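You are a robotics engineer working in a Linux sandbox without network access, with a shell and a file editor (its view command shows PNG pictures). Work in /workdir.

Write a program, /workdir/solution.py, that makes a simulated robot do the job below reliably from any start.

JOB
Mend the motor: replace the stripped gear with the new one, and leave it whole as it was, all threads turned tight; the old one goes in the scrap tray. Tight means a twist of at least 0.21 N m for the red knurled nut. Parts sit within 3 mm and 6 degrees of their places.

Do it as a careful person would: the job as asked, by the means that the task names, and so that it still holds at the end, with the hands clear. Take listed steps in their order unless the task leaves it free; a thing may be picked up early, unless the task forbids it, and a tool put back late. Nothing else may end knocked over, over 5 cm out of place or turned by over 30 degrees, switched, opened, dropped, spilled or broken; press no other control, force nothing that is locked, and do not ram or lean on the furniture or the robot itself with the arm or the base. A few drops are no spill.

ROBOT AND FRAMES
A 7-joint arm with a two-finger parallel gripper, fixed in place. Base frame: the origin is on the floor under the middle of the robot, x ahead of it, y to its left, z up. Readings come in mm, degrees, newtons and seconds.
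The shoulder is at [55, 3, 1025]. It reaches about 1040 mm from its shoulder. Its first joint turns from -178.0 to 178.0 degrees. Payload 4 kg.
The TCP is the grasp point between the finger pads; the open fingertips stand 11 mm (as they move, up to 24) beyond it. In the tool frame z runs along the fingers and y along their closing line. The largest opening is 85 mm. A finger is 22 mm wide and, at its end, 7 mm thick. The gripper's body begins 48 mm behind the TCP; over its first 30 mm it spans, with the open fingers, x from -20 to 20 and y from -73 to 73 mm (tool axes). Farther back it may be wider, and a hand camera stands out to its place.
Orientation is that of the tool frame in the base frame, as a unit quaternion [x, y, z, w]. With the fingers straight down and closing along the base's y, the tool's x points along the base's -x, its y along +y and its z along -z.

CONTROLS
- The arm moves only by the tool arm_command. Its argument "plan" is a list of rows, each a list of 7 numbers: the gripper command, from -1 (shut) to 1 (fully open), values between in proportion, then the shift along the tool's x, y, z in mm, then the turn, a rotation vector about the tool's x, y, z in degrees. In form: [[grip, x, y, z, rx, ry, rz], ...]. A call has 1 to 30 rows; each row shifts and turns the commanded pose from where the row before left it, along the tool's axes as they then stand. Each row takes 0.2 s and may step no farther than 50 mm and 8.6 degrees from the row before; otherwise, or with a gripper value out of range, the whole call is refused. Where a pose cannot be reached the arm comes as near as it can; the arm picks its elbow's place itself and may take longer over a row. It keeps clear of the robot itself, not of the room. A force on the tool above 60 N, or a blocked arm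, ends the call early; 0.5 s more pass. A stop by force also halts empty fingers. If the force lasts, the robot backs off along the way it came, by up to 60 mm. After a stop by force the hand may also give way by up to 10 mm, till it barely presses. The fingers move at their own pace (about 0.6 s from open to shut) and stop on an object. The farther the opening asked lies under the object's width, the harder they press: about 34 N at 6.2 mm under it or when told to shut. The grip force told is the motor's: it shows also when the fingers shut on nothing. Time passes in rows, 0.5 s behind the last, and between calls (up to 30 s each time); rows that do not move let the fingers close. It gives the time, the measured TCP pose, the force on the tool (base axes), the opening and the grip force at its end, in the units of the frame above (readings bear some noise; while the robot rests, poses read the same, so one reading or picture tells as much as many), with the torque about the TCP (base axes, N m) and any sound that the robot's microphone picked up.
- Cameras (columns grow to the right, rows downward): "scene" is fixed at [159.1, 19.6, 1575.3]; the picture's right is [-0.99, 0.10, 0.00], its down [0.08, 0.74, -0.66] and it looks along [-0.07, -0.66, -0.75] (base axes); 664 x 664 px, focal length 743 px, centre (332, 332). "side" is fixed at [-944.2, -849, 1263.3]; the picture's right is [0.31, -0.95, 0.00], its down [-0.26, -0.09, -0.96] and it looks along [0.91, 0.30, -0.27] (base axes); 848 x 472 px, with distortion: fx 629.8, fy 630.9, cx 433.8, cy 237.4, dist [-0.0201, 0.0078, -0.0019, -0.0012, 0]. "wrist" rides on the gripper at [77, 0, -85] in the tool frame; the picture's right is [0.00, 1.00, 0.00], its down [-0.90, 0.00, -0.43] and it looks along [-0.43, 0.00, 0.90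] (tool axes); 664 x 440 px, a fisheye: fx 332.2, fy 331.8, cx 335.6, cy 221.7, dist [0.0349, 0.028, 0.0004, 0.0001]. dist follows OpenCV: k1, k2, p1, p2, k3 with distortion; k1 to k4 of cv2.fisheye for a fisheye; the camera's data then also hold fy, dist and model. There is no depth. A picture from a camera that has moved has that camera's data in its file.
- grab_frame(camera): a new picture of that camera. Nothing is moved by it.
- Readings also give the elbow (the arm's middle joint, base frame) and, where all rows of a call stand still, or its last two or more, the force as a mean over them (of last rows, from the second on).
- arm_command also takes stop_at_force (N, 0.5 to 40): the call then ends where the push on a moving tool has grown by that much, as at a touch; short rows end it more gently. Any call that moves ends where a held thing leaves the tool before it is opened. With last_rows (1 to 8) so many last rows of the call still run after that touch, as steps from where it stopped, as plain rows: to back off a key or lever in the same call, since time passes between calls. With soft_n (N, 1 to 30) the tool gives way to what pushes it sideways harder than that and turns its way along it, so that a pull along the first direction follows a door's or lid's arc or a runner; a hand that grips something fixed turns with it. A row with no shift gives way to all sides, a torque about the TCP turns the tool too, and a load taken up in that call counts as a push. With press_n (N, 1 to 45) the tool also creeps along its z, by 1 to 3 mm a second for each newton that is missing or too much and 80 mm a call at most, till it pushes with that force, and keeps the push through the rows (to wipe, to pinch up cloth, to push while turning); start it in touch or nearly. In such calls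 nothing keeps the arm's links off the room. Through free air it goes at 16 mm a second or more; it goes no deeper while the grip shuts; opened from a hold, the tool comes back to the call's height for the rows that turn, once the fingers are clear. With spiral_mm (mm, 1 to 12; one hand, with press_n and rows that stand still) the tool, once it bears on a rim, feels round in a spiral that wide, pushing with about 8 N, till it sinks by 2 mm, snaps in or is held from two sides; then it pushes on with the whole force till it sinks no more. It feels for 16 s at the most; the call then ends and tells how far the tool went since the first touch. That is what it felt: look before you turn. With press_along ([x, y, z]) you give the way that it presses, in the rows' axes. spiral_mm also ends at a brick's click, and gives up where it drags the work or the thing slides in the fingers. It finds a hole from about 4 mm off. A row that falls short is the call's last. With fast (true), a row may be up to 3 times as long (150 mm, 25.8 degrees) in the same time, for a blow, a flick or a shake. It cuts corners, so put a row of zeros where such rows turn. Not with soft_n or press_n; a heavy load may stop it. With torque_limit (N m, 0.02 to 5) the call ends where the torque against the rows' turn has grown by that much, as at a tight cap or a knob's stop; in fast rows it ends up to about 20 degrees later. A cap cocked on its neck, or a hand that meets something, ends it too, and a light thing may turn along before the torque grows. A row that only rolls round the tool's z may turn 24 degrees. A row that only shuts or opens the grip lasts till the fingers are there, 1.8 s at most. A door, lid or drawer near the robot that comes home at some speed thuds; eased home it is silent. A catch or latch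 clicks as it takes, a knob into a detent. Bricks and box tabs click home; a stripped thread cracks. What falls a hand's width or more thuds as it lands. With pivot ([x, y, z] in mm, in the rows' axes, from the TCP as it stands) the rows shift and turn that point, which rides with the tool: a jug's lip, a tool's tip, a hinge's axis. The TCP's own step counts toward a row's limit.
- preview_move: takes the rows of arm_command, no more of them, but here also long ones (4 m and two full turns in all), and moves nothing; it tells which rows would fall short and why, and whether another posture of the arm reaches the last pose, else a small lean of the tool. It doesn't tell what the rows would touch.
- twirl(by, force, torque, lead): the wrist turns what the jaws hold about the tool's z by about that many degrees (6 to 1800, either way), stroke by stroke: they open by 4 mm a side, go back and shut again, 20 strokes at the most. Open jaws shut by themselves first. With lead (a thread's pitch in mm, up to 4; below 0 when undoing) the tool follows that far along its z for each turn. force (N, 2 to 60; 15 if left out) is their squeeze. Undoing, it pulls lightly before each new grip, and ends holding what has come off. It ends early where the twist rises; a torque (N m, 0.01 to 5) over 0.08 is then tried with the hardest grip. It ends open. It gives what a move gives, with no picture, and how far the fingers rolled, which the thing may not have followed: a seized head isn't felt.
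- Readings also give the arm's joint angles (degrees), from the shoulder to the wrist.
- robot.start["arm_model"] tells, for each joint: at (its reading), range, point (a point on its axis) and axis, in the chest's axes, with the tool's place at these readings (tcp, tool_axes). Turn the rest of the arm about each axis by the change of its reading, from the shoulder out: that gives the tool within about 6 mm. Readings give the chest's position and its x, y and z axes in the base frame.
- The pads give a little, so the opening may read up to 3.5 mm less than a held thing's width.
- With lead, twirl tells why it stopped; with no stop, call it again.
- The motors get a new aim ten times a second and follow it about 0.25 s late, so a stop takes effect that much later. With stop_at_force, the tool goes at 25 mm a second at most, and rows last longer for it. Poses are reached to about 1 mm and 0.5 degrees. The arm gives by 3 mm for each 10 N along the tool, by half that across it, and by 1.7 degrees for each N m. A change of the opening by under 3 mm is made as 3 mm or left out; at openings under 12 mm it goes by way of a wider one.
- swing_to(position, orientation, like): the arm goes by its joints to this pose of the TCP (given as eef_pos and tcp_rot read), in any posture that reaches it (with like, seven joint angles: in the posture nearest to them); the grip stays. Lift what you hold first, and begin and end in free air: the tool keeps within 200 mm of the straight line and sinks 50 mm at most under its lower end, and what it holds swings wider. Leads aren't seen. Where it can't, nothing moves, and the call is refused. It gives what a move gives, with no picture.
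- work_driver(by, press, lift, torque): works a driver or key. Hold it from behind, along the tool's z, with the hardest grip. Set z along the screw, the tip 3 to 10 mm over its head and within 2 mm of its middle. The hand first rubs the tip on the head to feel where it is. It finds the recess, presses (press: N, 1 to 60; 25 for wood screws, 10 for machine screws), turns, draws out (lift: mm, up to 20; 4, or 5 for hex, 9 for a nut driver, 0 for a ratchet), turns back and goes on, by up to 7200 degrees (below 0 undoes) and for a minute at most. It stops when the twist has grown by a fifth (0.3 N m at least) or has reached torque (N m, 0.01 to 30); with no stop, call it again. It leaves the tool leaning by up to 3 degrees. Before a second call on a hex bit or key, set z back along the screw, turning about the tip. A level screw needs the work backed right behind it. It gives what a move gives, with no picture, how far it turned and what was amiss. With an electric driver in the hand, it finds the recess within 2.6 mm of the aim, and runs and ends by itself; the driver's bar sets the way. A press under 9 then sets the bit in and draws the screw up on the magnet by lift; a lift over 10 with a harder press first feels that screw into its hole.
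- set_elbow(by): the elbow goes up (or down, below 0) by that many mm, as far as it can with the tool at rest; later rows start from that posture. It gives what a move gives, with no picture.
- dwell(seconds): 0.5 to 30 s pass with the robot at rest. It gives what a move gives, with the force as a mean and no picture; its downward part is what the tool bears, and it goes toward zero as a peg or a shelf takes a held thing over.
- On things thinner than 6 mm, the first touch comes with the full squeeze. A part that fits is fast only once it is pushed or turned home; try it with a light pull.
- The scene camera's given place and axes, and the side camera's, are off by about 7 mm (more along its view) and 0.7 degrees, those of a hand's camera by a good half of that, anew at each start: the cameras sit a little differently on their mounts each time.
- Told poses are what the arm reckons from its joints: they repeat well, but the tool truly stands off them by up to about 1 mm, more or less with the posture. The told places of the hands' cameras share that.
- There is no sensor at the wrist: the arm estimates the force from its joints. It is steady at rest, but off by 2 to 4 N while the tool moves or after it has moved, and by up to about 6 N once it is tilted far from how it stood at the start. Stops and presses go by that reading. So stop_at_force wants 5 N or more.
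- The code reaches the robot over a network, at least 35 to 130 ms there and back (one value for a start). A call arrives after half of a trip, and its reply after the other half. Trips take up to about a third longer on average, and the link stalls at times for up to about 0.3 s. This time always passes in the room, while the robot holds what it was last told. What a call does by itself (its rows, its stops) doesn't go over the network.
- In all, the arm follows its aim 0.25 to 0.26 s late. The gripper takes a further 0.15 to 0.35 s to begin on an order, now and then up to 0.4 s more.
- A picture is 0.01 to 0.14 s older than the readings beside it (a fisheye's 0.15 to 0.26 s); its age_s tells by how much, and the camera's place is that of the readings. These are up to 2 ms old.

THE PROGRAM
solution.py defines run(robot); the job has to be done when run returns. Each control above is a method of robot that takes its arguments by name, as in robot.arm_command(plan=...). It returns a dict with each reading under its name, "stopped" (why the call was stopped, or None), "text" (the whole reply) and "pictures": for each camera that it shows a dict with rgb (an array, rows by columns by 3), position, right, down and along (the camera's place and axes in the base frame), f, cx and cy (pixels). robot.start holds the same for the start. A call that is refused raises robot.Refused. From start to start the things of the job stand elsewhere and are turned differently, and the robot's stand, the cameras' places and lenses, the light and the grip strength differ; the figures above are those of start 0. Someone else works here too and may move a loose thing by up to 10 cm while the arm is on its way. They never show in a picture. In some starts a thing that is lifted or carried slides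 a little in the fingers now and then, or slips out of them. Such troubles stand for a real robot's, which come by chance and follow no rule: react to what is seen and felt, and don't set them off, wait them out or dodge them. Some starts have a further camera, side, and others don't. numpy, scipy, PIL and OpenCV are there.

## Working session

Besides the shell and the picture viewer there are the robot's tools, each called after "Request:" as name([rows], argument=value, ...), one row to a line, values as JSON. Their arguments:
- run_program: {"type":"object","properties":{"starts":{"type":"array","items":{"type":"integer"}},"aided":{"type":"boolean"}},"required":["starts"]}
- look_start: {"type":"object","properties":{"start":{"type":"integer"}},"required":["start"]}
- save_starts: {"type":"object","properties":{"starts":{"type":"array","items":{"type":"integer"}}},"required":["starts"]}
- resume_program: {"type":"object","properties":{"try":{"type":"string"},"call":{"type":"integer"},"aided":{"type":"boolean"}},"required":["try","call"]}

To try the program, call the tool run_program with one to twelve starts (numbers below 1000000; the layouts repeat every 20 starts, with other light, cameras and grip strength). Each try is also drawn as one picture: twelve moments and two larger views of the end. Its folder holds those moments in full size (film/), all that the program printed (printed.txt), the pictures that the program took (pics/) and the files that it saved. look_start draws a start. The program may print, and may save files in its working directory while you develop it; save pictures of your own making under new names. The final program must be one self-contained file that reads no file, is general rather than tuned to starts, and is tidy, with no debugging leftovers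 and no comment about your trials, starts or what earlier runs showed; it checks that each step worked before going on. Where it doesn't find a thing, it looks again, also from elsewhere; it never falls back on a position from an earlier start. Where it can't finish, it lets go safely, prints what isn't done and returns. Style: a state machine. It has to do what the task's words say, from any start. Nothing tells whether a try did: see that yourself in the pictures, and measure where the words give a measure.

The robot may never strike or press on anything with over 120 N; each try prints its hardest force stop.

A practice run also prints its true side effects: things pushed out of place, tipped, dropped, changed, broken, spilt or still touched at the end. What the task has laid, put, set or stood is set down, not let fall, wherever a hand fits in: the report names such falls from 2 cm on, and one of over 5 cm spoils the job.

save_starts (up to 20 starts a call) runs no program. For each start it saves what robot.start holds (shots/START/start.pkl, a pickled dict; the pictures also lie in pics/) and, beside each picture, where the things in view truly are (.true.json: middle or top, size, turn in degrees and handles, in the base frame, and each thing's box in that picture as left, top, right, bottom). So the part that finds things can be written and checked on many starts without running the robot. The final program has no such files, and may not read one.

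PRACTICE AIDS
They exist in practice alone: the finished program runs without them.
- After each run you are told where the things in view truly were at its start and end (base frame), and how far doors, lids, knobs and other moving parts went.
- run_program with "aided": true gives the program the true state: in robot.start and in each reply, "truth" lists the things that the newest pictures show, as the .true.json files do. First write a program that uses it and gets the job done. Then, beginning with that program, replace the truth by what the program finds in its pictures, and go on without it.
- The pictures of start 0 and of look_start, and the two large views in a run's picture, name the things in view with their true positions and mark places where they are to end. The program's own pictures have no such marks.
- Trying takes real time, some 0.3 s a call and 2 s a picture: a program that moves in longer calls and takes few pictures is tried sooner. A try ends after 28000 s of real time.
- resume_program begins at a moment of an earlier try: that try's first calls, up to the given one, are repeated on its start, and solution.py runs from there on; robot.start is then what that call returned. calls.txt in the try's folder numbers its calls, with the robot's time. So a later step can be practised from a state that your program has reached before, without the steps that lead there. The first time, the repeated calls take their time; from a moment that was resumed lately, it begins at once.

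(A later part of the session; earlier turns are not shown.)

View /tmp/all_scene.png

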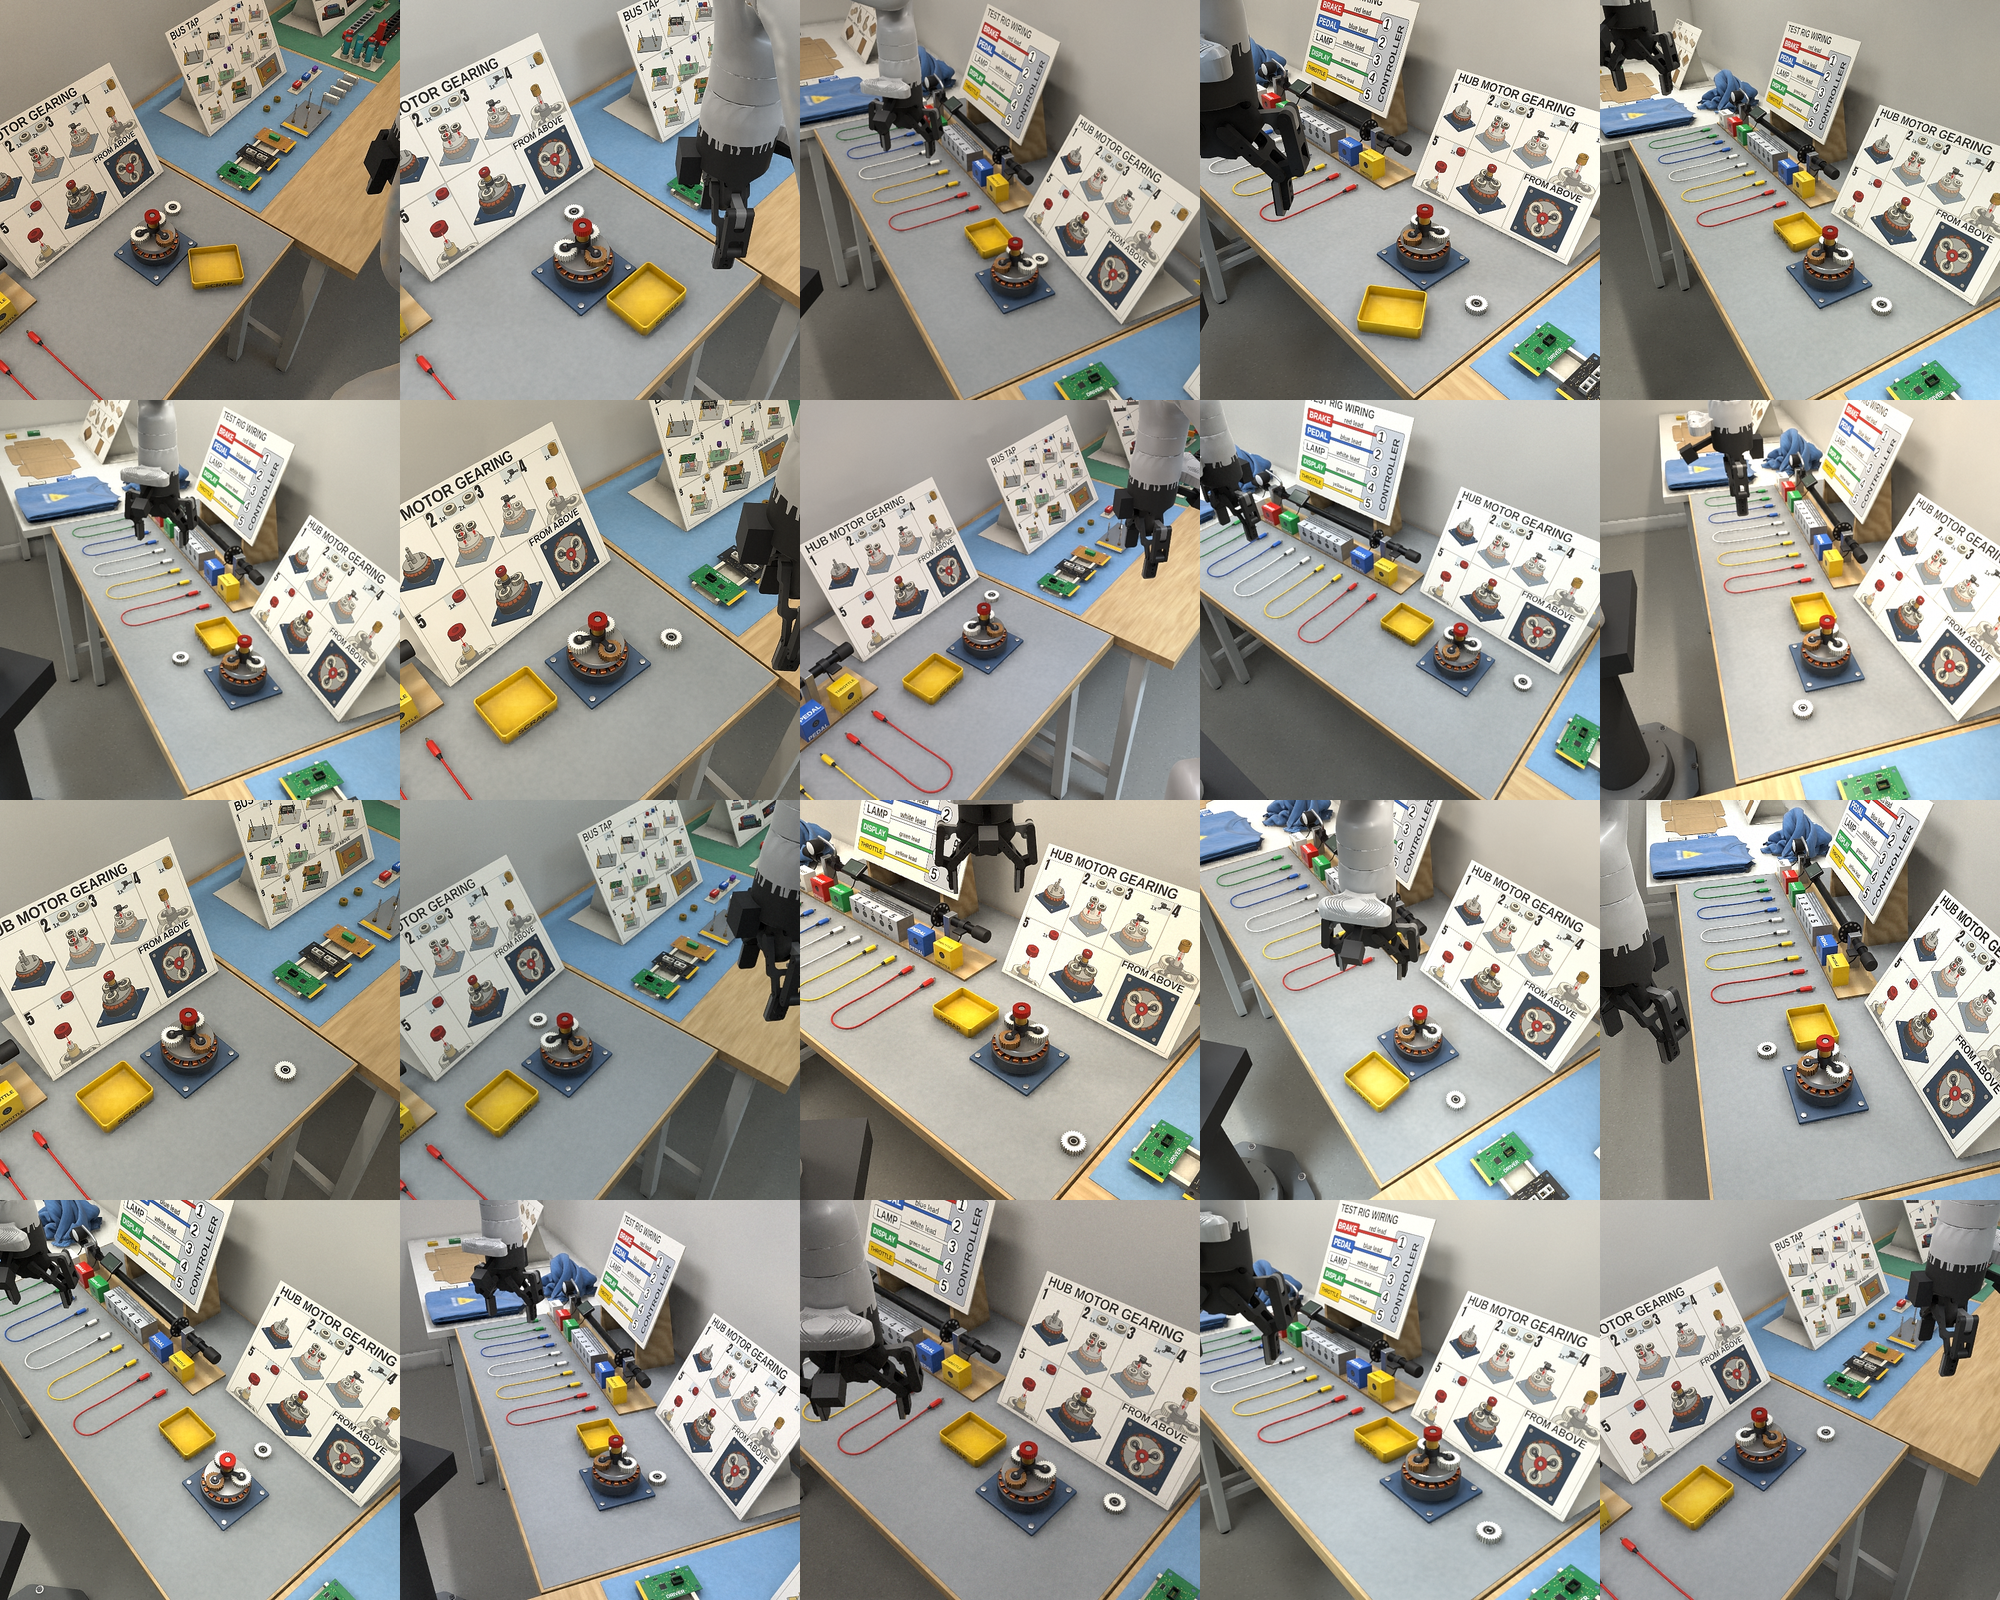

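View /tmp/all_wrist.png

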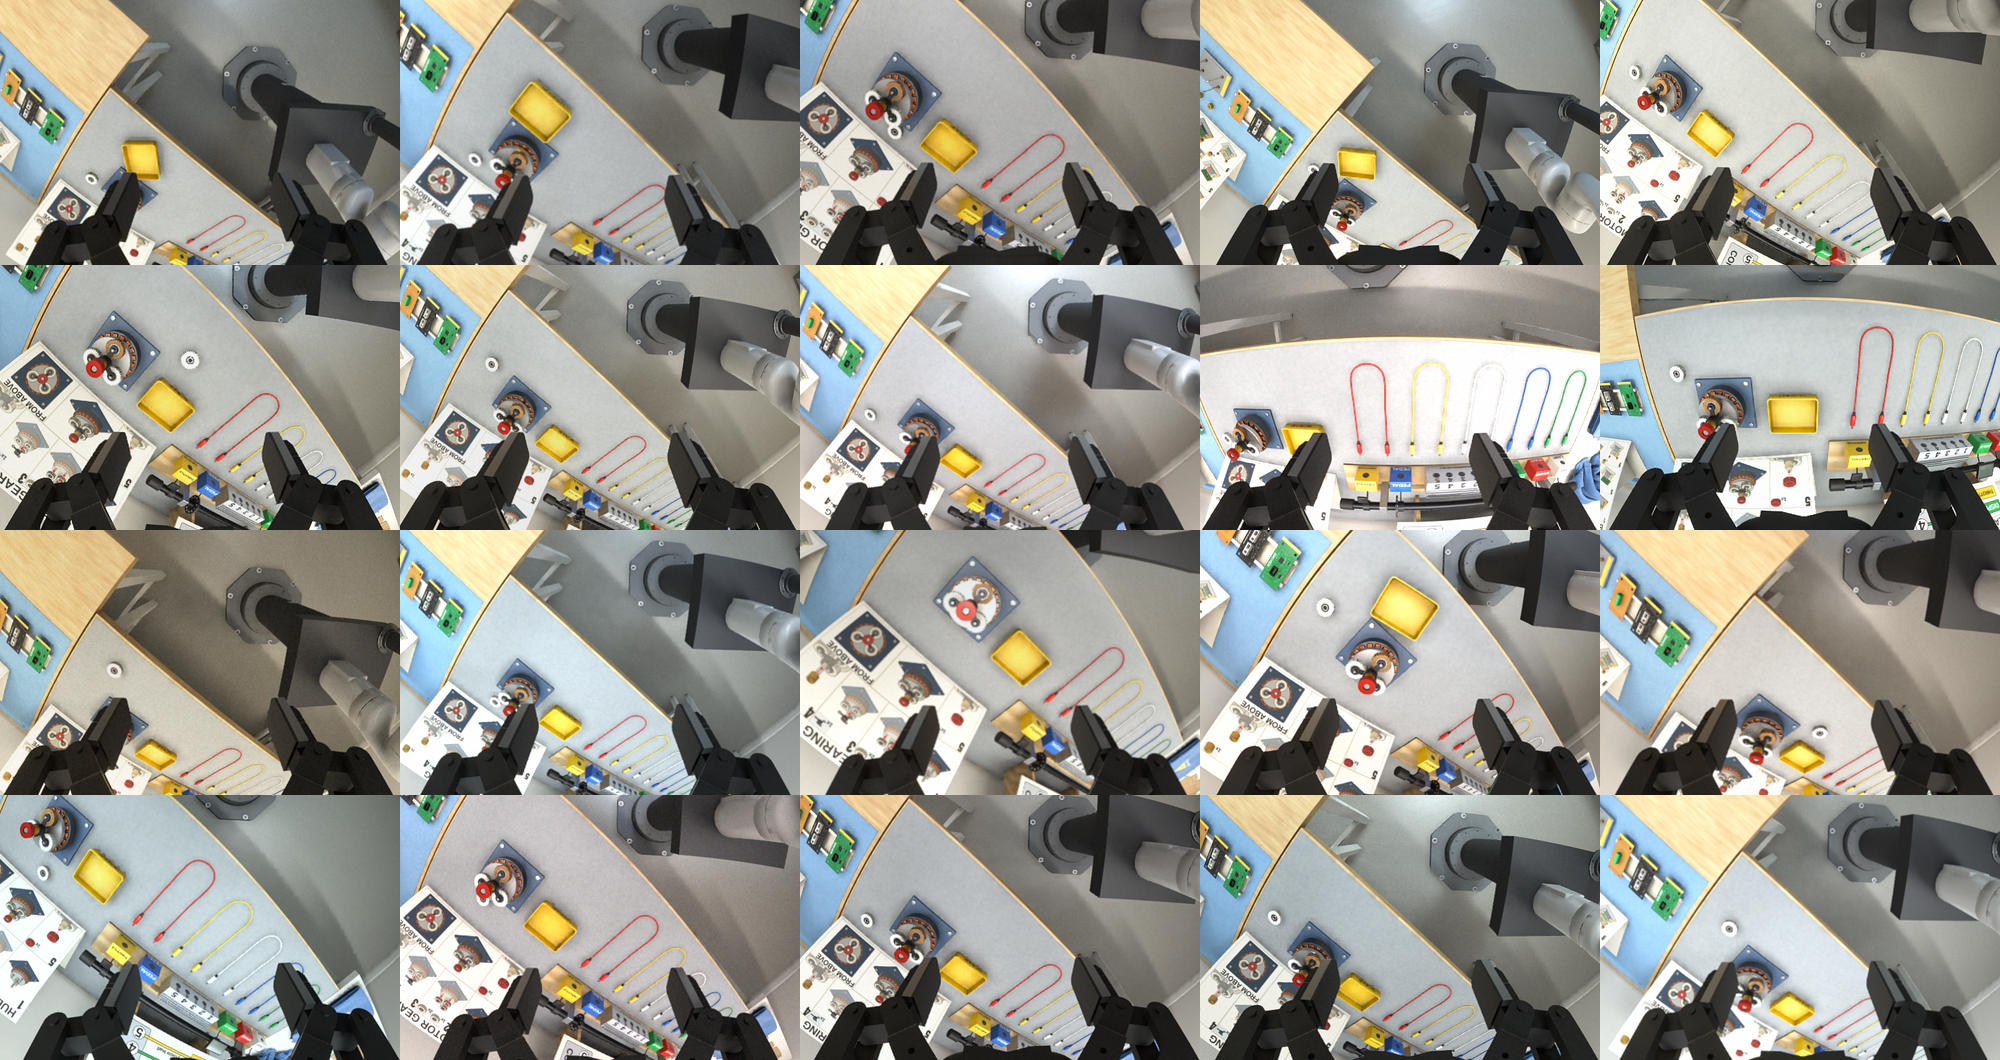

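```bash
cd /workdir; python3 -c "
import pickle
from PIL import Image
d=pickle.load(open('shots/12/start.pkl','rb'))
im=Image.fromarray(d['pictures']['scene']['rgb'])
im.crop((330,70,664,470)).resize((1336,1600),Image.LANCZOS).save('/tmp/a.png')
d=pickle.load(open('shots/6/start.pkl','rb'))
im=Image.fromarray(d['pictures']['scene']['rgb'])
im.crop((0,40,420,520)).resize((1260,1440),Image.LANCZOS).save('/tmp/b.png')
"
```

```text
(no output)
```

View /tmp/a.png

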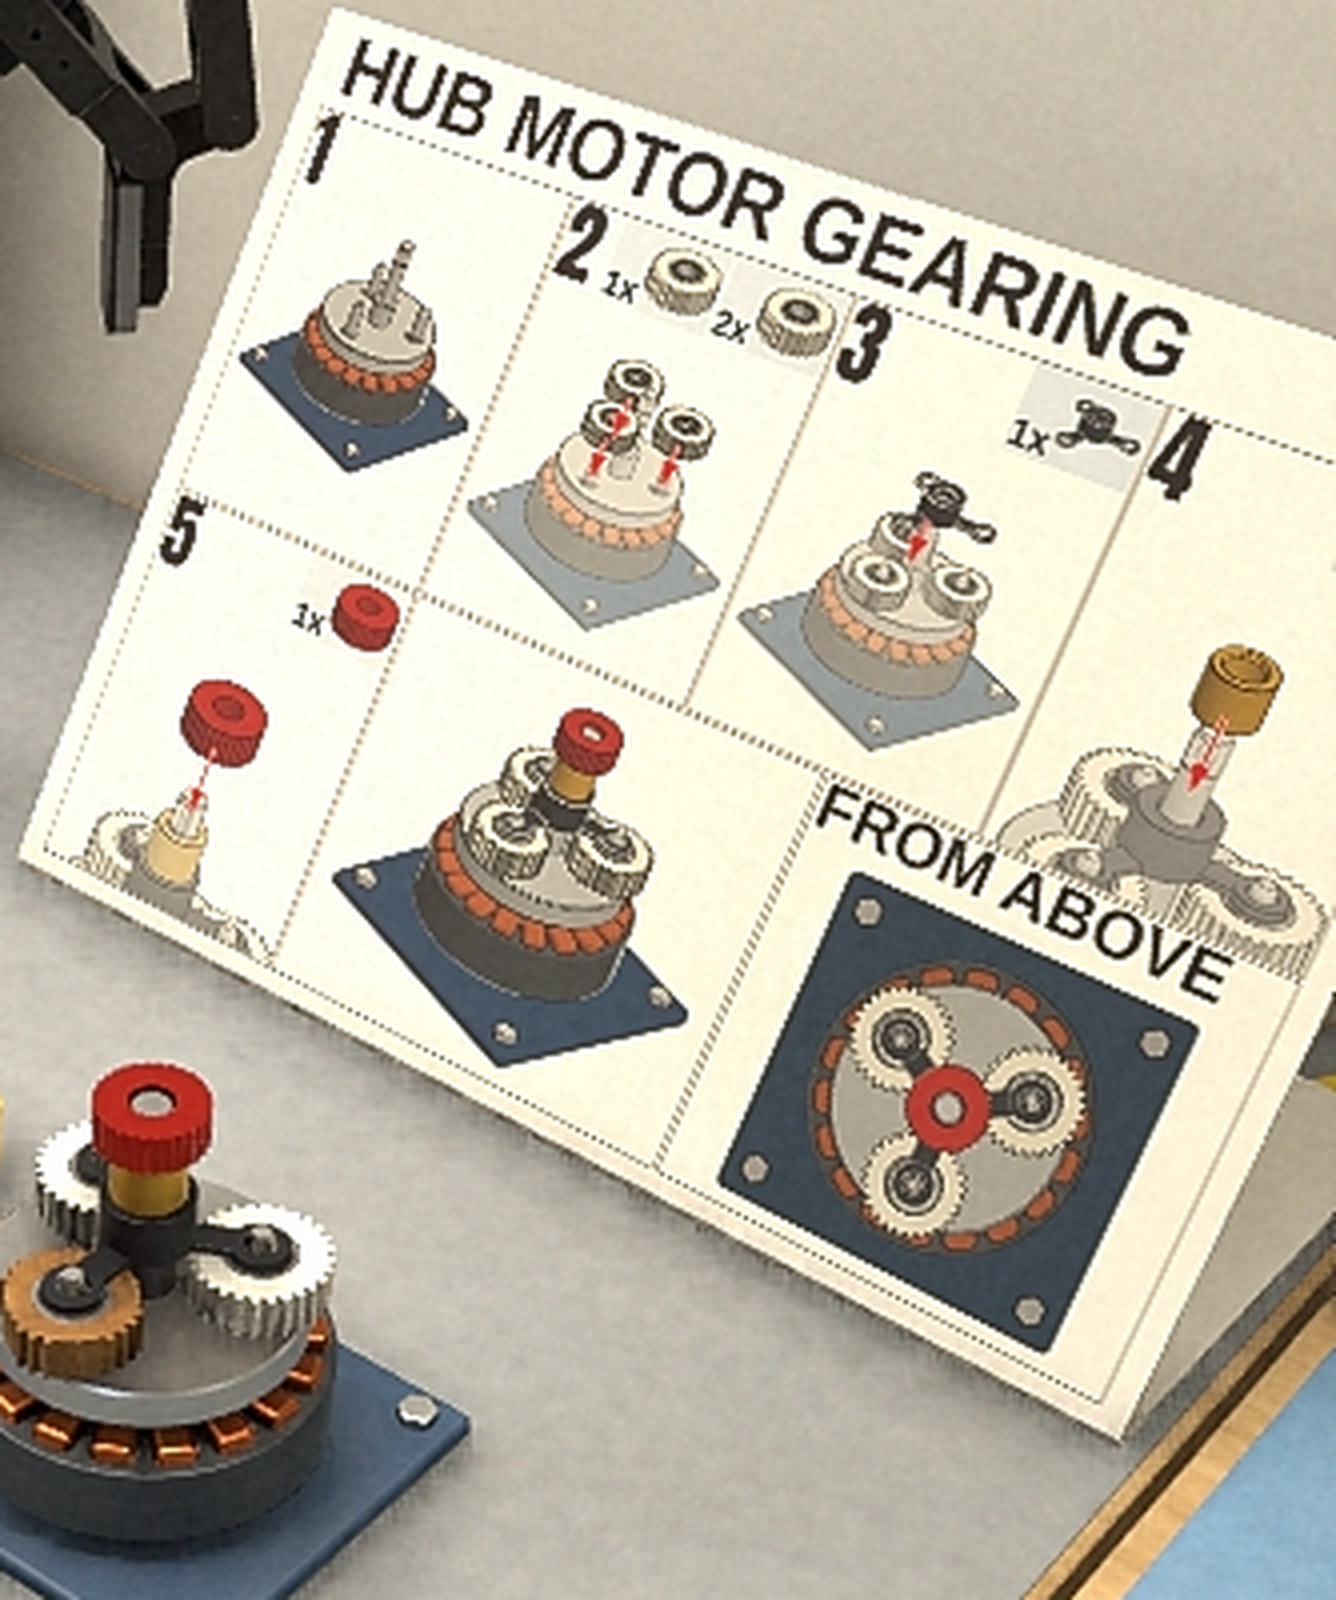

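View /tmp/b.png

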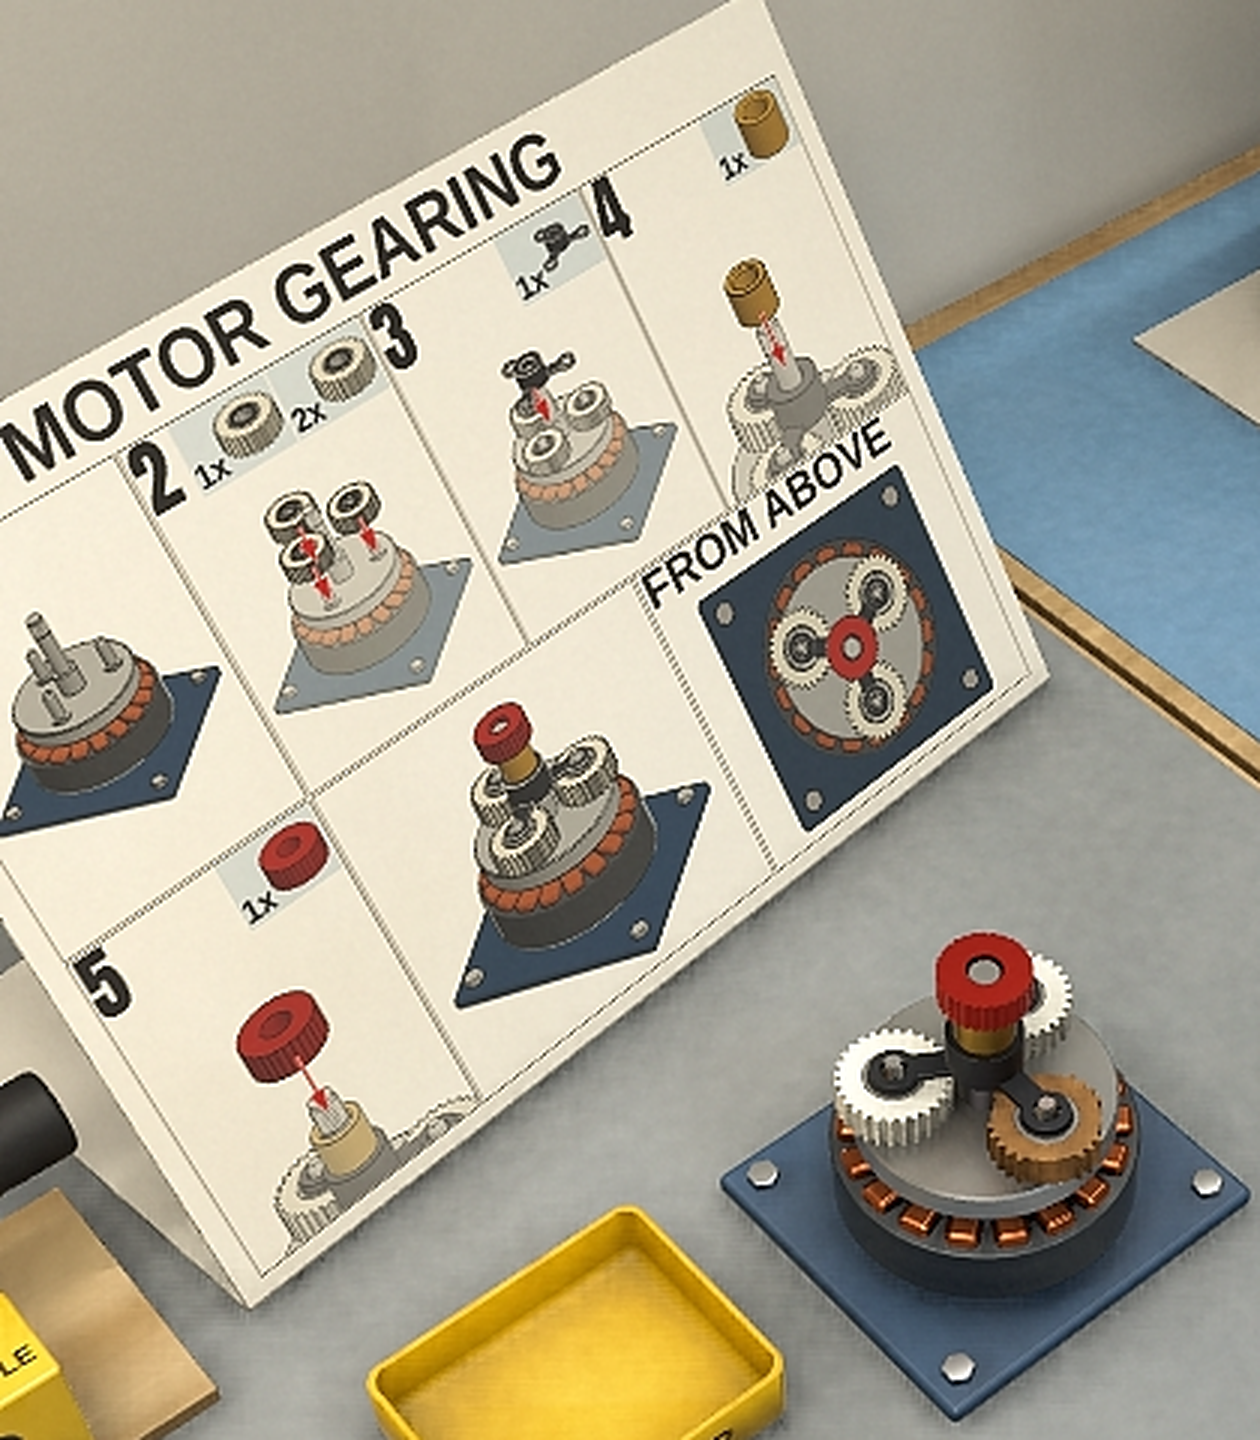

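```bash
mkdir -p /workdir/dev; cd /workdir; cat > dev/base.py <<'E'
import math, pickle, time
import numpy as np, cv2
from scipy.spatial.transform import Rotation as Rot

def down(yaw, tilt=0.0):
    """tool pointing down, tool x (camera side) along heading yaw; tilt swings the camera outward/over"""
    c, s = math.cos(math.radians(yaw)), math.sin(math.radians(yaw))
    R = np.array([[c, s, 0], [s, -c, 0], [0, 0, -1.0]])
    return R @ Rot.from_euler('y', tilt, degrees=True).as_matrix()

class Arm:
    def __init__(s, robot):
        s.r = robot; s.take(robot.start); s.grip = 1.0; s.n = 0; s.log=[]
    def take(s, o):
        s.o = o; s.p = np.array(o['eef_pos'], float); s.R = Rot.from_quat(o['tcp_rot']).as_matrix(); return o
    def rows(s, p, R, step=45, rstep=8):
        rv = Rot.from_matrix(s.R.T @ R).as_rotvec(degrees=True)
        n = max(1, math.ceil(np.linalg.norm(p - s.p) / step), math.ceil(np.linalg.norm(rv) / rstep))
        out = []; Rk = s.R; d = (p - s.p) / n
        for k in range(n):
            out.append([s.grip, *(Rk.T @ d), *(rv / n)])
            Rk = Rk @ Rot.from_rotvec(rv / n, degrees=True).as_matrix()
        return [[float(x) for x in r] for r in out]
    def go(s, p, R=None, step=45, rstep=8, **kw):
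        p = np.array(p, float); R = s.R if R is None else R
        rows = s.rows(p, R, step, rstep)
        for i in range(0, len(rows), 30):
            o = s.take(s.r.arm_command(plan=rows[i:i+30], **kw))
        s.show('go', p)
        return o
    def show(s, tag, p=None):
        o = s.o
        print(tag, 't', o['time_s'], 'p', o['eef_pos'], 'err', None if p is None else np.round(s.p - p, 2), 'F', o['ft_force'], 'T', o['wrist_torque'], 'w', o['width'], 'gf', o['gripper_force'], 'stop', o['stopped'], 'pics', list(o.get('pictures', {})), 'j', o['joint angles'])
    def jaws(s, w, n=1):
        s.grip = float(np.clip(w / 42.5 - 1, -1, 1))
        o = s.take(s.r.arm_command(plan=[[s.grip, 0, 0, 0, 0, 0, 0]] * n)); s.show('jaws %.1f' % w); return o
    def snap(s, name, cam='wrist'):
        o = s.r.grab_frame(camera=cam)
        d = dict(o['pictures'][cam]); d['eef'] = s.p.copy(); d['R'] = s.R.copy(); d['truth'] = o.get('truth'); d['width']=s.o['width']
        pickle.dump(d, open(name + '.pkl', 'wb'))
        return o
def thing(o, name):
    t = o['truth']; t = t['things'] if isinstance(t, dict) else t
    return [x for x in t if x['name'] == name]
E
cat > dev/e1.py <<'E'
def run(robot):
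    a = Arm(robot)
    print(robot.start['truth'])
    nut = np.array(thing(robot.start, 'red knurled nut')[0]['centre']); old = np.array(thing(robot.start, 'stripped gear')[0]['centre'])
    f = old - nut; yaw = math.degrees(math.atan2(f[1], f[0])); f = np.array([math.cos(math.radians(yaw)), math.sin(math.radians(yaw)), 0])
    v = np.array([-f[1], f[0], 0])
    o = a.go([*(nut + 60*f)[:2], 1050], down(yaw)); print(o['text']); print(o.keys())
    o = a.snap('a0'); print(o['text']); print(o.keys())
    a.go([*nut[:2], 950], down(yaw)); a.snap('a1'); a.snap('a1s', 'scene'); a.snap('a1d', 'side')
    a.go([*nut[:2], 895], down(yaw)); a.snap('a2')
    a.jaws(50); a.snap('a3'); a.snap('a3s', 'scene'); a.snap('a3d', 'side')
    a.go([*nut[:2], 895], down(yaw+90)); a.snap('a4'); a.snap('a4s', 'scene'); a.snap('a4d', 'side')
    a.go([*nut[:2], 895], down(yaw+45)); a.snap('a5')
    a.go([*(nut+70*f)[:2], 880], down(yaw, -35)); a.snap('a6')
    a.go([*nut[:2], 1000], down(yaw))
E
cat dev/base.py dev/e1.py > solution.py
```

```text
(no output)
```

Request:
run_program(starts=[12], aided=true)

```text
start 12: the program ran to its end; ended at 17 s after 21 calls; force stops 0; side effects: none; picture: runs/002_start12/film.png
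truly, at the start (base frame, mm): new gear middle [86.0, -463.0, 748.0], turned 146.0 degrees; gear middle [277.0, -427.0, 812.0], turned -135.0 degrees; gear middle [315.0, -389.0, 812.0], turned -135.0 degrees; black retaining plate middle [279.0, -391.0, 828.0], turned -135.0 degrees; brass axle sleeve middle [285.0, -397.0, 844.0], turned -135.0 degrees; red knurled nut middle [285.0, -397.0, 859.0], turned -135.0 degrees; stripped gear middle [263.0, -375.0, 812.0], turned -135.0 degrees; scrap tray top [412.0, -298.0, 746.0], turned -135.0 degrees; scrap tray middle [412.0, -298.0, 756.0], turned -135.0 degrees; leaflet middle [482.0, -596.0, 875.0], turned -136.0 degrees; red lead plug middle [529.0, -214.0, 748.0], turned -135.0 degrees; red rig lead middle [464.0, -98.0, 745.0]
truly, at the end (base frame, mm): new gear middle [86.0, -463.0, 748.0], turned 146.0 degrees; gear middle [277.0, -427.0, 812.0], turned -135.0 degrees; gear middle [315.0, -389.0, 812.0], turned -135.0 degrees; black retaining plate middle [279.0, -391.0, 828.0], turned -135.0 degrees; brass axle sleeve middle [285.0, -397.0, 844.0], turned -135.0 degrees; red knurled nut middle [285.0, -397.0, 859.0], turned -135.0 degrees; stripped gear middle [263.0, -375.0, 812.0], turned -135.0 degrees; scrap tray top [412.0, -298.0, 746.0], turned -135.0 degrees; scrap tray middle [412.0, -298.0, 756.0], turned -135.0 degrees; leaflet middle [482.0, -596.0, 875.0], turned -136.0 degrees; green driver board middle [61.0, -596.0, 761.0], turned -45.0 degrees; red lead plug middle [529.0, -214.0, 748.0], turned -135.0 degrees; red rig lead middle [464.0, -98.0, 745.0]
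top_z': [742.0, 1007.0]}, {'name': 'red lead plug', 'centre': [529.0, -214.0, 748.0], 'size': [12.0, 12.0, 48.0], 'yaw': -135.0, 'tilt': 90, 'foot_top_z': [742.0, 754.0]}, {'name': 'red rig lead', 'centre': [464.0, -98.0, 745.0], 'corners': [[423.0, -23.0, 744.0], [389.0, -62.0, 744.0], [514.0, -199.0, 748.0], [565.0, -148.0, 748.0]], 'top_z': 748.0}]
go t 1.8 p [242.2, -354.7, 1049.2] err [-0.37 -0.13 -0.8 ] F [1.8, 0.9, -2.0] T [0.08, 0.12, -0.14] w 85.2 gf 0.0 stop None pics [] j [-51.4, 12.9, 15.0, 91.5, -3.7, 76.3, -158.4]
time_s: 1.8
eef_pos: [242.2, -354.7, 1049.2]
tcp_rot: [0.385, 0.923, 0.003, 0.0]
ft_force: [1.8, 0.9, -2.0]
wrist_torque: [0.08, 0.12, -0.14]
width: 85.2
gripper_force: 0.0
joint angles: [-51.4, 12.9, 15.0, 91.5, -3.7, 76.3, -158.4]
elbow: [114.9, -78.1, 1435.1]
joints allow a turn about the tool's z of: [20.0, -350.0]
chest position: [-0.1, 0.2, 1024.8]
chest axes: [[1.0, 0.0, 0.0], [0.0, 1.0, 0.0], [0.0, 0.0, 1.0]]
dict_keys(['stopped', 'text', 'time_s', 'eef_pos', 'tcp_rot', 'ft_force', 'wrist_torque', 'width', 'gripper_force', 'joint angles', 'elbow', "joints allow a turn about the tool's z of", 'chest position', 'chest axes', 'truth', 'pictures'])
taken
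dict_keys(['stopped', 'text', 'taken', 'truth', 'pictures'])
go t 3.0 p [285.7, -397.3, 950.4] err [ 0.7 -0.3  0.4] F [-0.6, -0.3, -1.8] T [0.18, -0.11, -0.06] w 85.2 gf 0.0 stop None pics [] j [-51.6, 25.1, 12.8, 93.0, -5.9, 62.4, -158.6]
go t 4.2 p [284.5, -397.2, 894.7] err [-0.5 -0.2 -0.3] F [0.7, 0.6, -0.3] T [0.09, -0.06, 0.03] w 85.2 gf 0.0 stop None pics [] j [-51.7, 29.2, 13.1, 98.1, -7.7, 53.6, -157.3]
jaws 50.0 t 5.7 p [284.9, -397.0, 895.0] err None F [0.6, 0.7, -0.3] T [0.09, -0.06, 0.04] w 50.1 gf 0.1 stop None pics [] j [-51.7, 29.1, 13.1, 98.1, -7.7, 53.5, -157.4]
go t 8.9 p [284.8, -397.2, 895.3] err [-0.2 -0.2  0.3] F [-0.8, 0.7, -0.8] T [-0.1, -0.16, -0.15] w 50.1 gf 0.2 stop None pics [] j [-67.7, 29.7, -10.5, 97.4, 6.6, 53.5, -80.3]
go t 10.9 p [284.3, -397.1, 895.0] err [-0.7 -0.1  0. ] F [0.3, 0.8, 0.0] T [-0.09, -0.07, -0.06] w 50.1 gf 0.0 stop None pics [] j [-60.0, 29.0, 1.0, 97.8, -0.6, 53.1, -119.1]
go t 13.6 p [235.2, -347.3, 879.7] err [-0.3  0.2 -0.3] F [1.1, 0.3, -1.8] T [0.02, -0.19, -0.52] w 50.1 gf 0.0 stop None pics [] j [-124.8, 31.5, -63.6, 141.9, -49.7, -15.8, -99.6]
go t 16.9 p [285.5, -396.6, 1000.3] err [0.5 0.4 0.3] F [0.8, 0.8, -2.6] T [-0.21, 0.02, -0.13] w 50.1 gf 0.1 stop None pics [] j [-44.4, 22.9, 23.4, 87.7, -9.2, 71.4, -155.7]
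```

```bash
cd /workdir; ls -R runs/002_start12 | head -60; head -c 2500 runs/002_start12/printed.txt; cat runs/002_start12/calls.txt | cut -c1-150 | head -8
cat > dev/mont.py <<'E'
import sys,pickle,numpy as np
from PIL import Image, ImageDraw
def mont(files,out,cols=2,scale=1.0,crop=None):
    ims=[]
    for f in files:
        im=Image.fromarray(pickle.load(open(f,'rb'))['rgb']) if f.endswith('pkl') else Image.open(f).convert('RGB')
        if crop: im=im.crop(crop)
        im=im.resize((int(im.width*scale),int(im.height*scale)),Image.LANCZOS)
        ImageDraw.Draw(im).text((3,3),f.split('/')[-1],fill=(255,0,255)); ims.append(im)
    w=max(i.width for i in ims);h=max(i.height for i in ims)
    M=Image.new('RGB',(w*cols,h*((len(ims)+cols-1)//cols)))
    for k,i in enumerate(ims): M.paste(i,(k%cols*w,k//cols*h))
    M.save(out)
if __name__=='__main__':
    crop=None if sys.argv[4]=='-' else tuple(map(int,sys.argv[4].split(',')))
    mont(sys.argv[5:],sys.argv[1],int(sys.argv[2]),float(sys.argv[3]),crop)
E
```

```text
runs/002_start12:
a0.pkl
a1.pkl
a1d.pkl
a1s.pkl
a2.pkl
a3.pkl
a3d.pkl
a3s.pkl
a4.pkl
a4d.pkl
a4s.pkl
a5.pkl
a6.pkl
calls.txt
film
film.png
pics
printed.txt
solution.py

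runs/002_start12/film:
00_0s.png
01_0s.png
02_3s.png
03_3s.png
04_6s.png
05_6s.png
06_9s.png
07_9s.png
08_17s.png
09_17s.png
10_17s.png
11_17s.png

runs/002_start12/pics:
000_scene.json
000_scene.png
000_side.json
000_side.png
000_wrist.json
000_wrist.png
002_wrist.json
002_wrist.png
004_wrist.json
004_wrist.png
005_scene.json
005_scene.png
006_side.json
006_side.png
008_wrist.json
008_wrist.png
010_wrist.json
010_wrist.png
011_scene.json
011_scene.png
012_side.json
012_side.png
014_wrist.json
014_wrist.png
[{'name': 'new gear', 'centre': [86.0, -463.0, 748.0], 'size': [40.0, 40.0, 13.0], 'yaw': 146.0, 'tilt': 0, 'foot_top_z': [742.0, 755.0]}, {'name': 'gear', 'centre': [277.0, -427.0, 812.0], 'size': [40.0, 40.0, 13.0], 'yaw': -135.0, 'tilt': 0, 'foot_top_z': [806.0, 819.0]}, {'name': 'gear', 'centre': [315.0, -389.0, 812.0], 'size': [40.0, 40.0, 13.0], 'yaw': -135.0, 'tilt': 0, 'foot_top_z': [806.0, 819.0]}, {'name': 'black retaining plate', 'centre': [279.0, -391.0, 828.0], 'size': [71.0, 63.0, 16.0], 'yaw': -135.0, 'tilt': 0, 'foot_top_z': [820.0, 836.0]}, {'name': 'brass axle sleeve', 'centre': [285.0, -397.0, 844.0], 'size': [21.0, 20.0, 16.0], 'yaw': -135.0, 'tilt': 0, 'foot_top_z': [836.0, 852.0]}, {'name': 'red knurled nut', 'centre': [285.0, -397.0, 859.0], 'size': [32.0, 32.0, 15.0], 'yaw': -135.0, 'tilt': 0, 'foot_top_z': [852.0, 867.0]}, {'name': 'stripped gear', 'centre': [263.0, -375.0, 812.0], 'size': [40.0, 40.0, 13.0], 'yaw': -135.0, 'tilt': 0, 'foot_top_z': [806.0, 819.0]}, {'name': 'scrap tray', 'top': [412.0, -298.0, 746.0], 'size': [104.0, 84.0], 'yaw': -135.0}, {'name': 'scrap tray', 'centre': [412.0, -298.0, 756.0], 'size': [110.0, 90.0, 28.0], 'yaw': -135.0, 'tilt': 0, 'foot_top_z': [742.0, 770.0]}, {'name': 'leaflet', 'centre': [482.0, -596.0, 875.0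], 'size': [420.0, 193.0, 265.0], 'yaw': -136.0, 'tilt': 0, 'foot_top_z': [742.0, 1007.0]}, {'name': 'red lead plug', 'centre': [529.0, -214.0, 748.0], 'size': [12.0, 12.0, 48.0], 'yaw': -135.0, 'tilt': 90, 'foot_top_z': [742.0, 754.0]}, {'name': 'red rig lead', 'centre': [464.0, -98.0, 745.0], 'corners': [[423.0, -23.0, 744.0], [389.0, -62.0, 744.0], [514.0, -199.0, 748.0], [565.0, -148.0, 748.0]], 'top_z': 748.0}]
go t 1.8 p [242.2, -354.7, 1049.2] err [-0.37 -0.13 -0.8 ] F [1.8, 0.9, -2.0] T [0.08, 0.12, -0.14] w 85.2 gf 0.0 stop None pics [] j [-51.4, 12.9, 15.0, 91.5, -3.7, 76.3, -158.4]
time_s: 1.8
eef_pos: [242.2, -354.7, 1049.2]
tcp_rot: [0.385, 0.923, 0.003, 0.0]
ft_force: [1.8, 0.9, -2.0]
wrist_torque: [0.08, 0.12, -0.14]
width: 85.2
gripper_force: 0.0
joint angles: [-51.4, 12.9, 15.0, 91.5, -3.7, 76.3, -158.4]
elbow: [114.9, -78.1, 1435.1]
joints allow a turn about the tool's z of: [20.0, -350.0]
chest position: [-0.1, 0.2, 1024.8]
chest axes: [[1.0, 0.0, 0.0], [0.0, 1.0, 0.0], [0.0, 0.0, 1.0]]
dict_keys(['stopped', 'text', 'time_s', 'eef_pos', 'tcp_rot', 'ft_force', 'wrist_torque', 'width', 'gripper_force', 'joint angles', 'elbow', "joints allow a turn about the tool's z of", '1 1.8 s arm_command
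2 1.9 s grab_frame
3 3.0 s arm_command
4 3.1 s grab_frame
5 3.2 s grab_frame
6 3.3 s grab_frame
7 4.2 s arm_command
8 4.3 s grab_frame
```

```bash
cd /workdir/runs/002_start12; python3 ../../dev/mont.py /tmp/m.png 2 1.4 - a0.pkl a1.pkl a2.pkl a4.pkl a5.pkl a6.pkl;  python3 ../../dev/mont.py /tmp/m2.png 2 1.1 - a3s.pkl a4s.pkl a3d.pkl a4d.pkl
```

```text
(no output)
```

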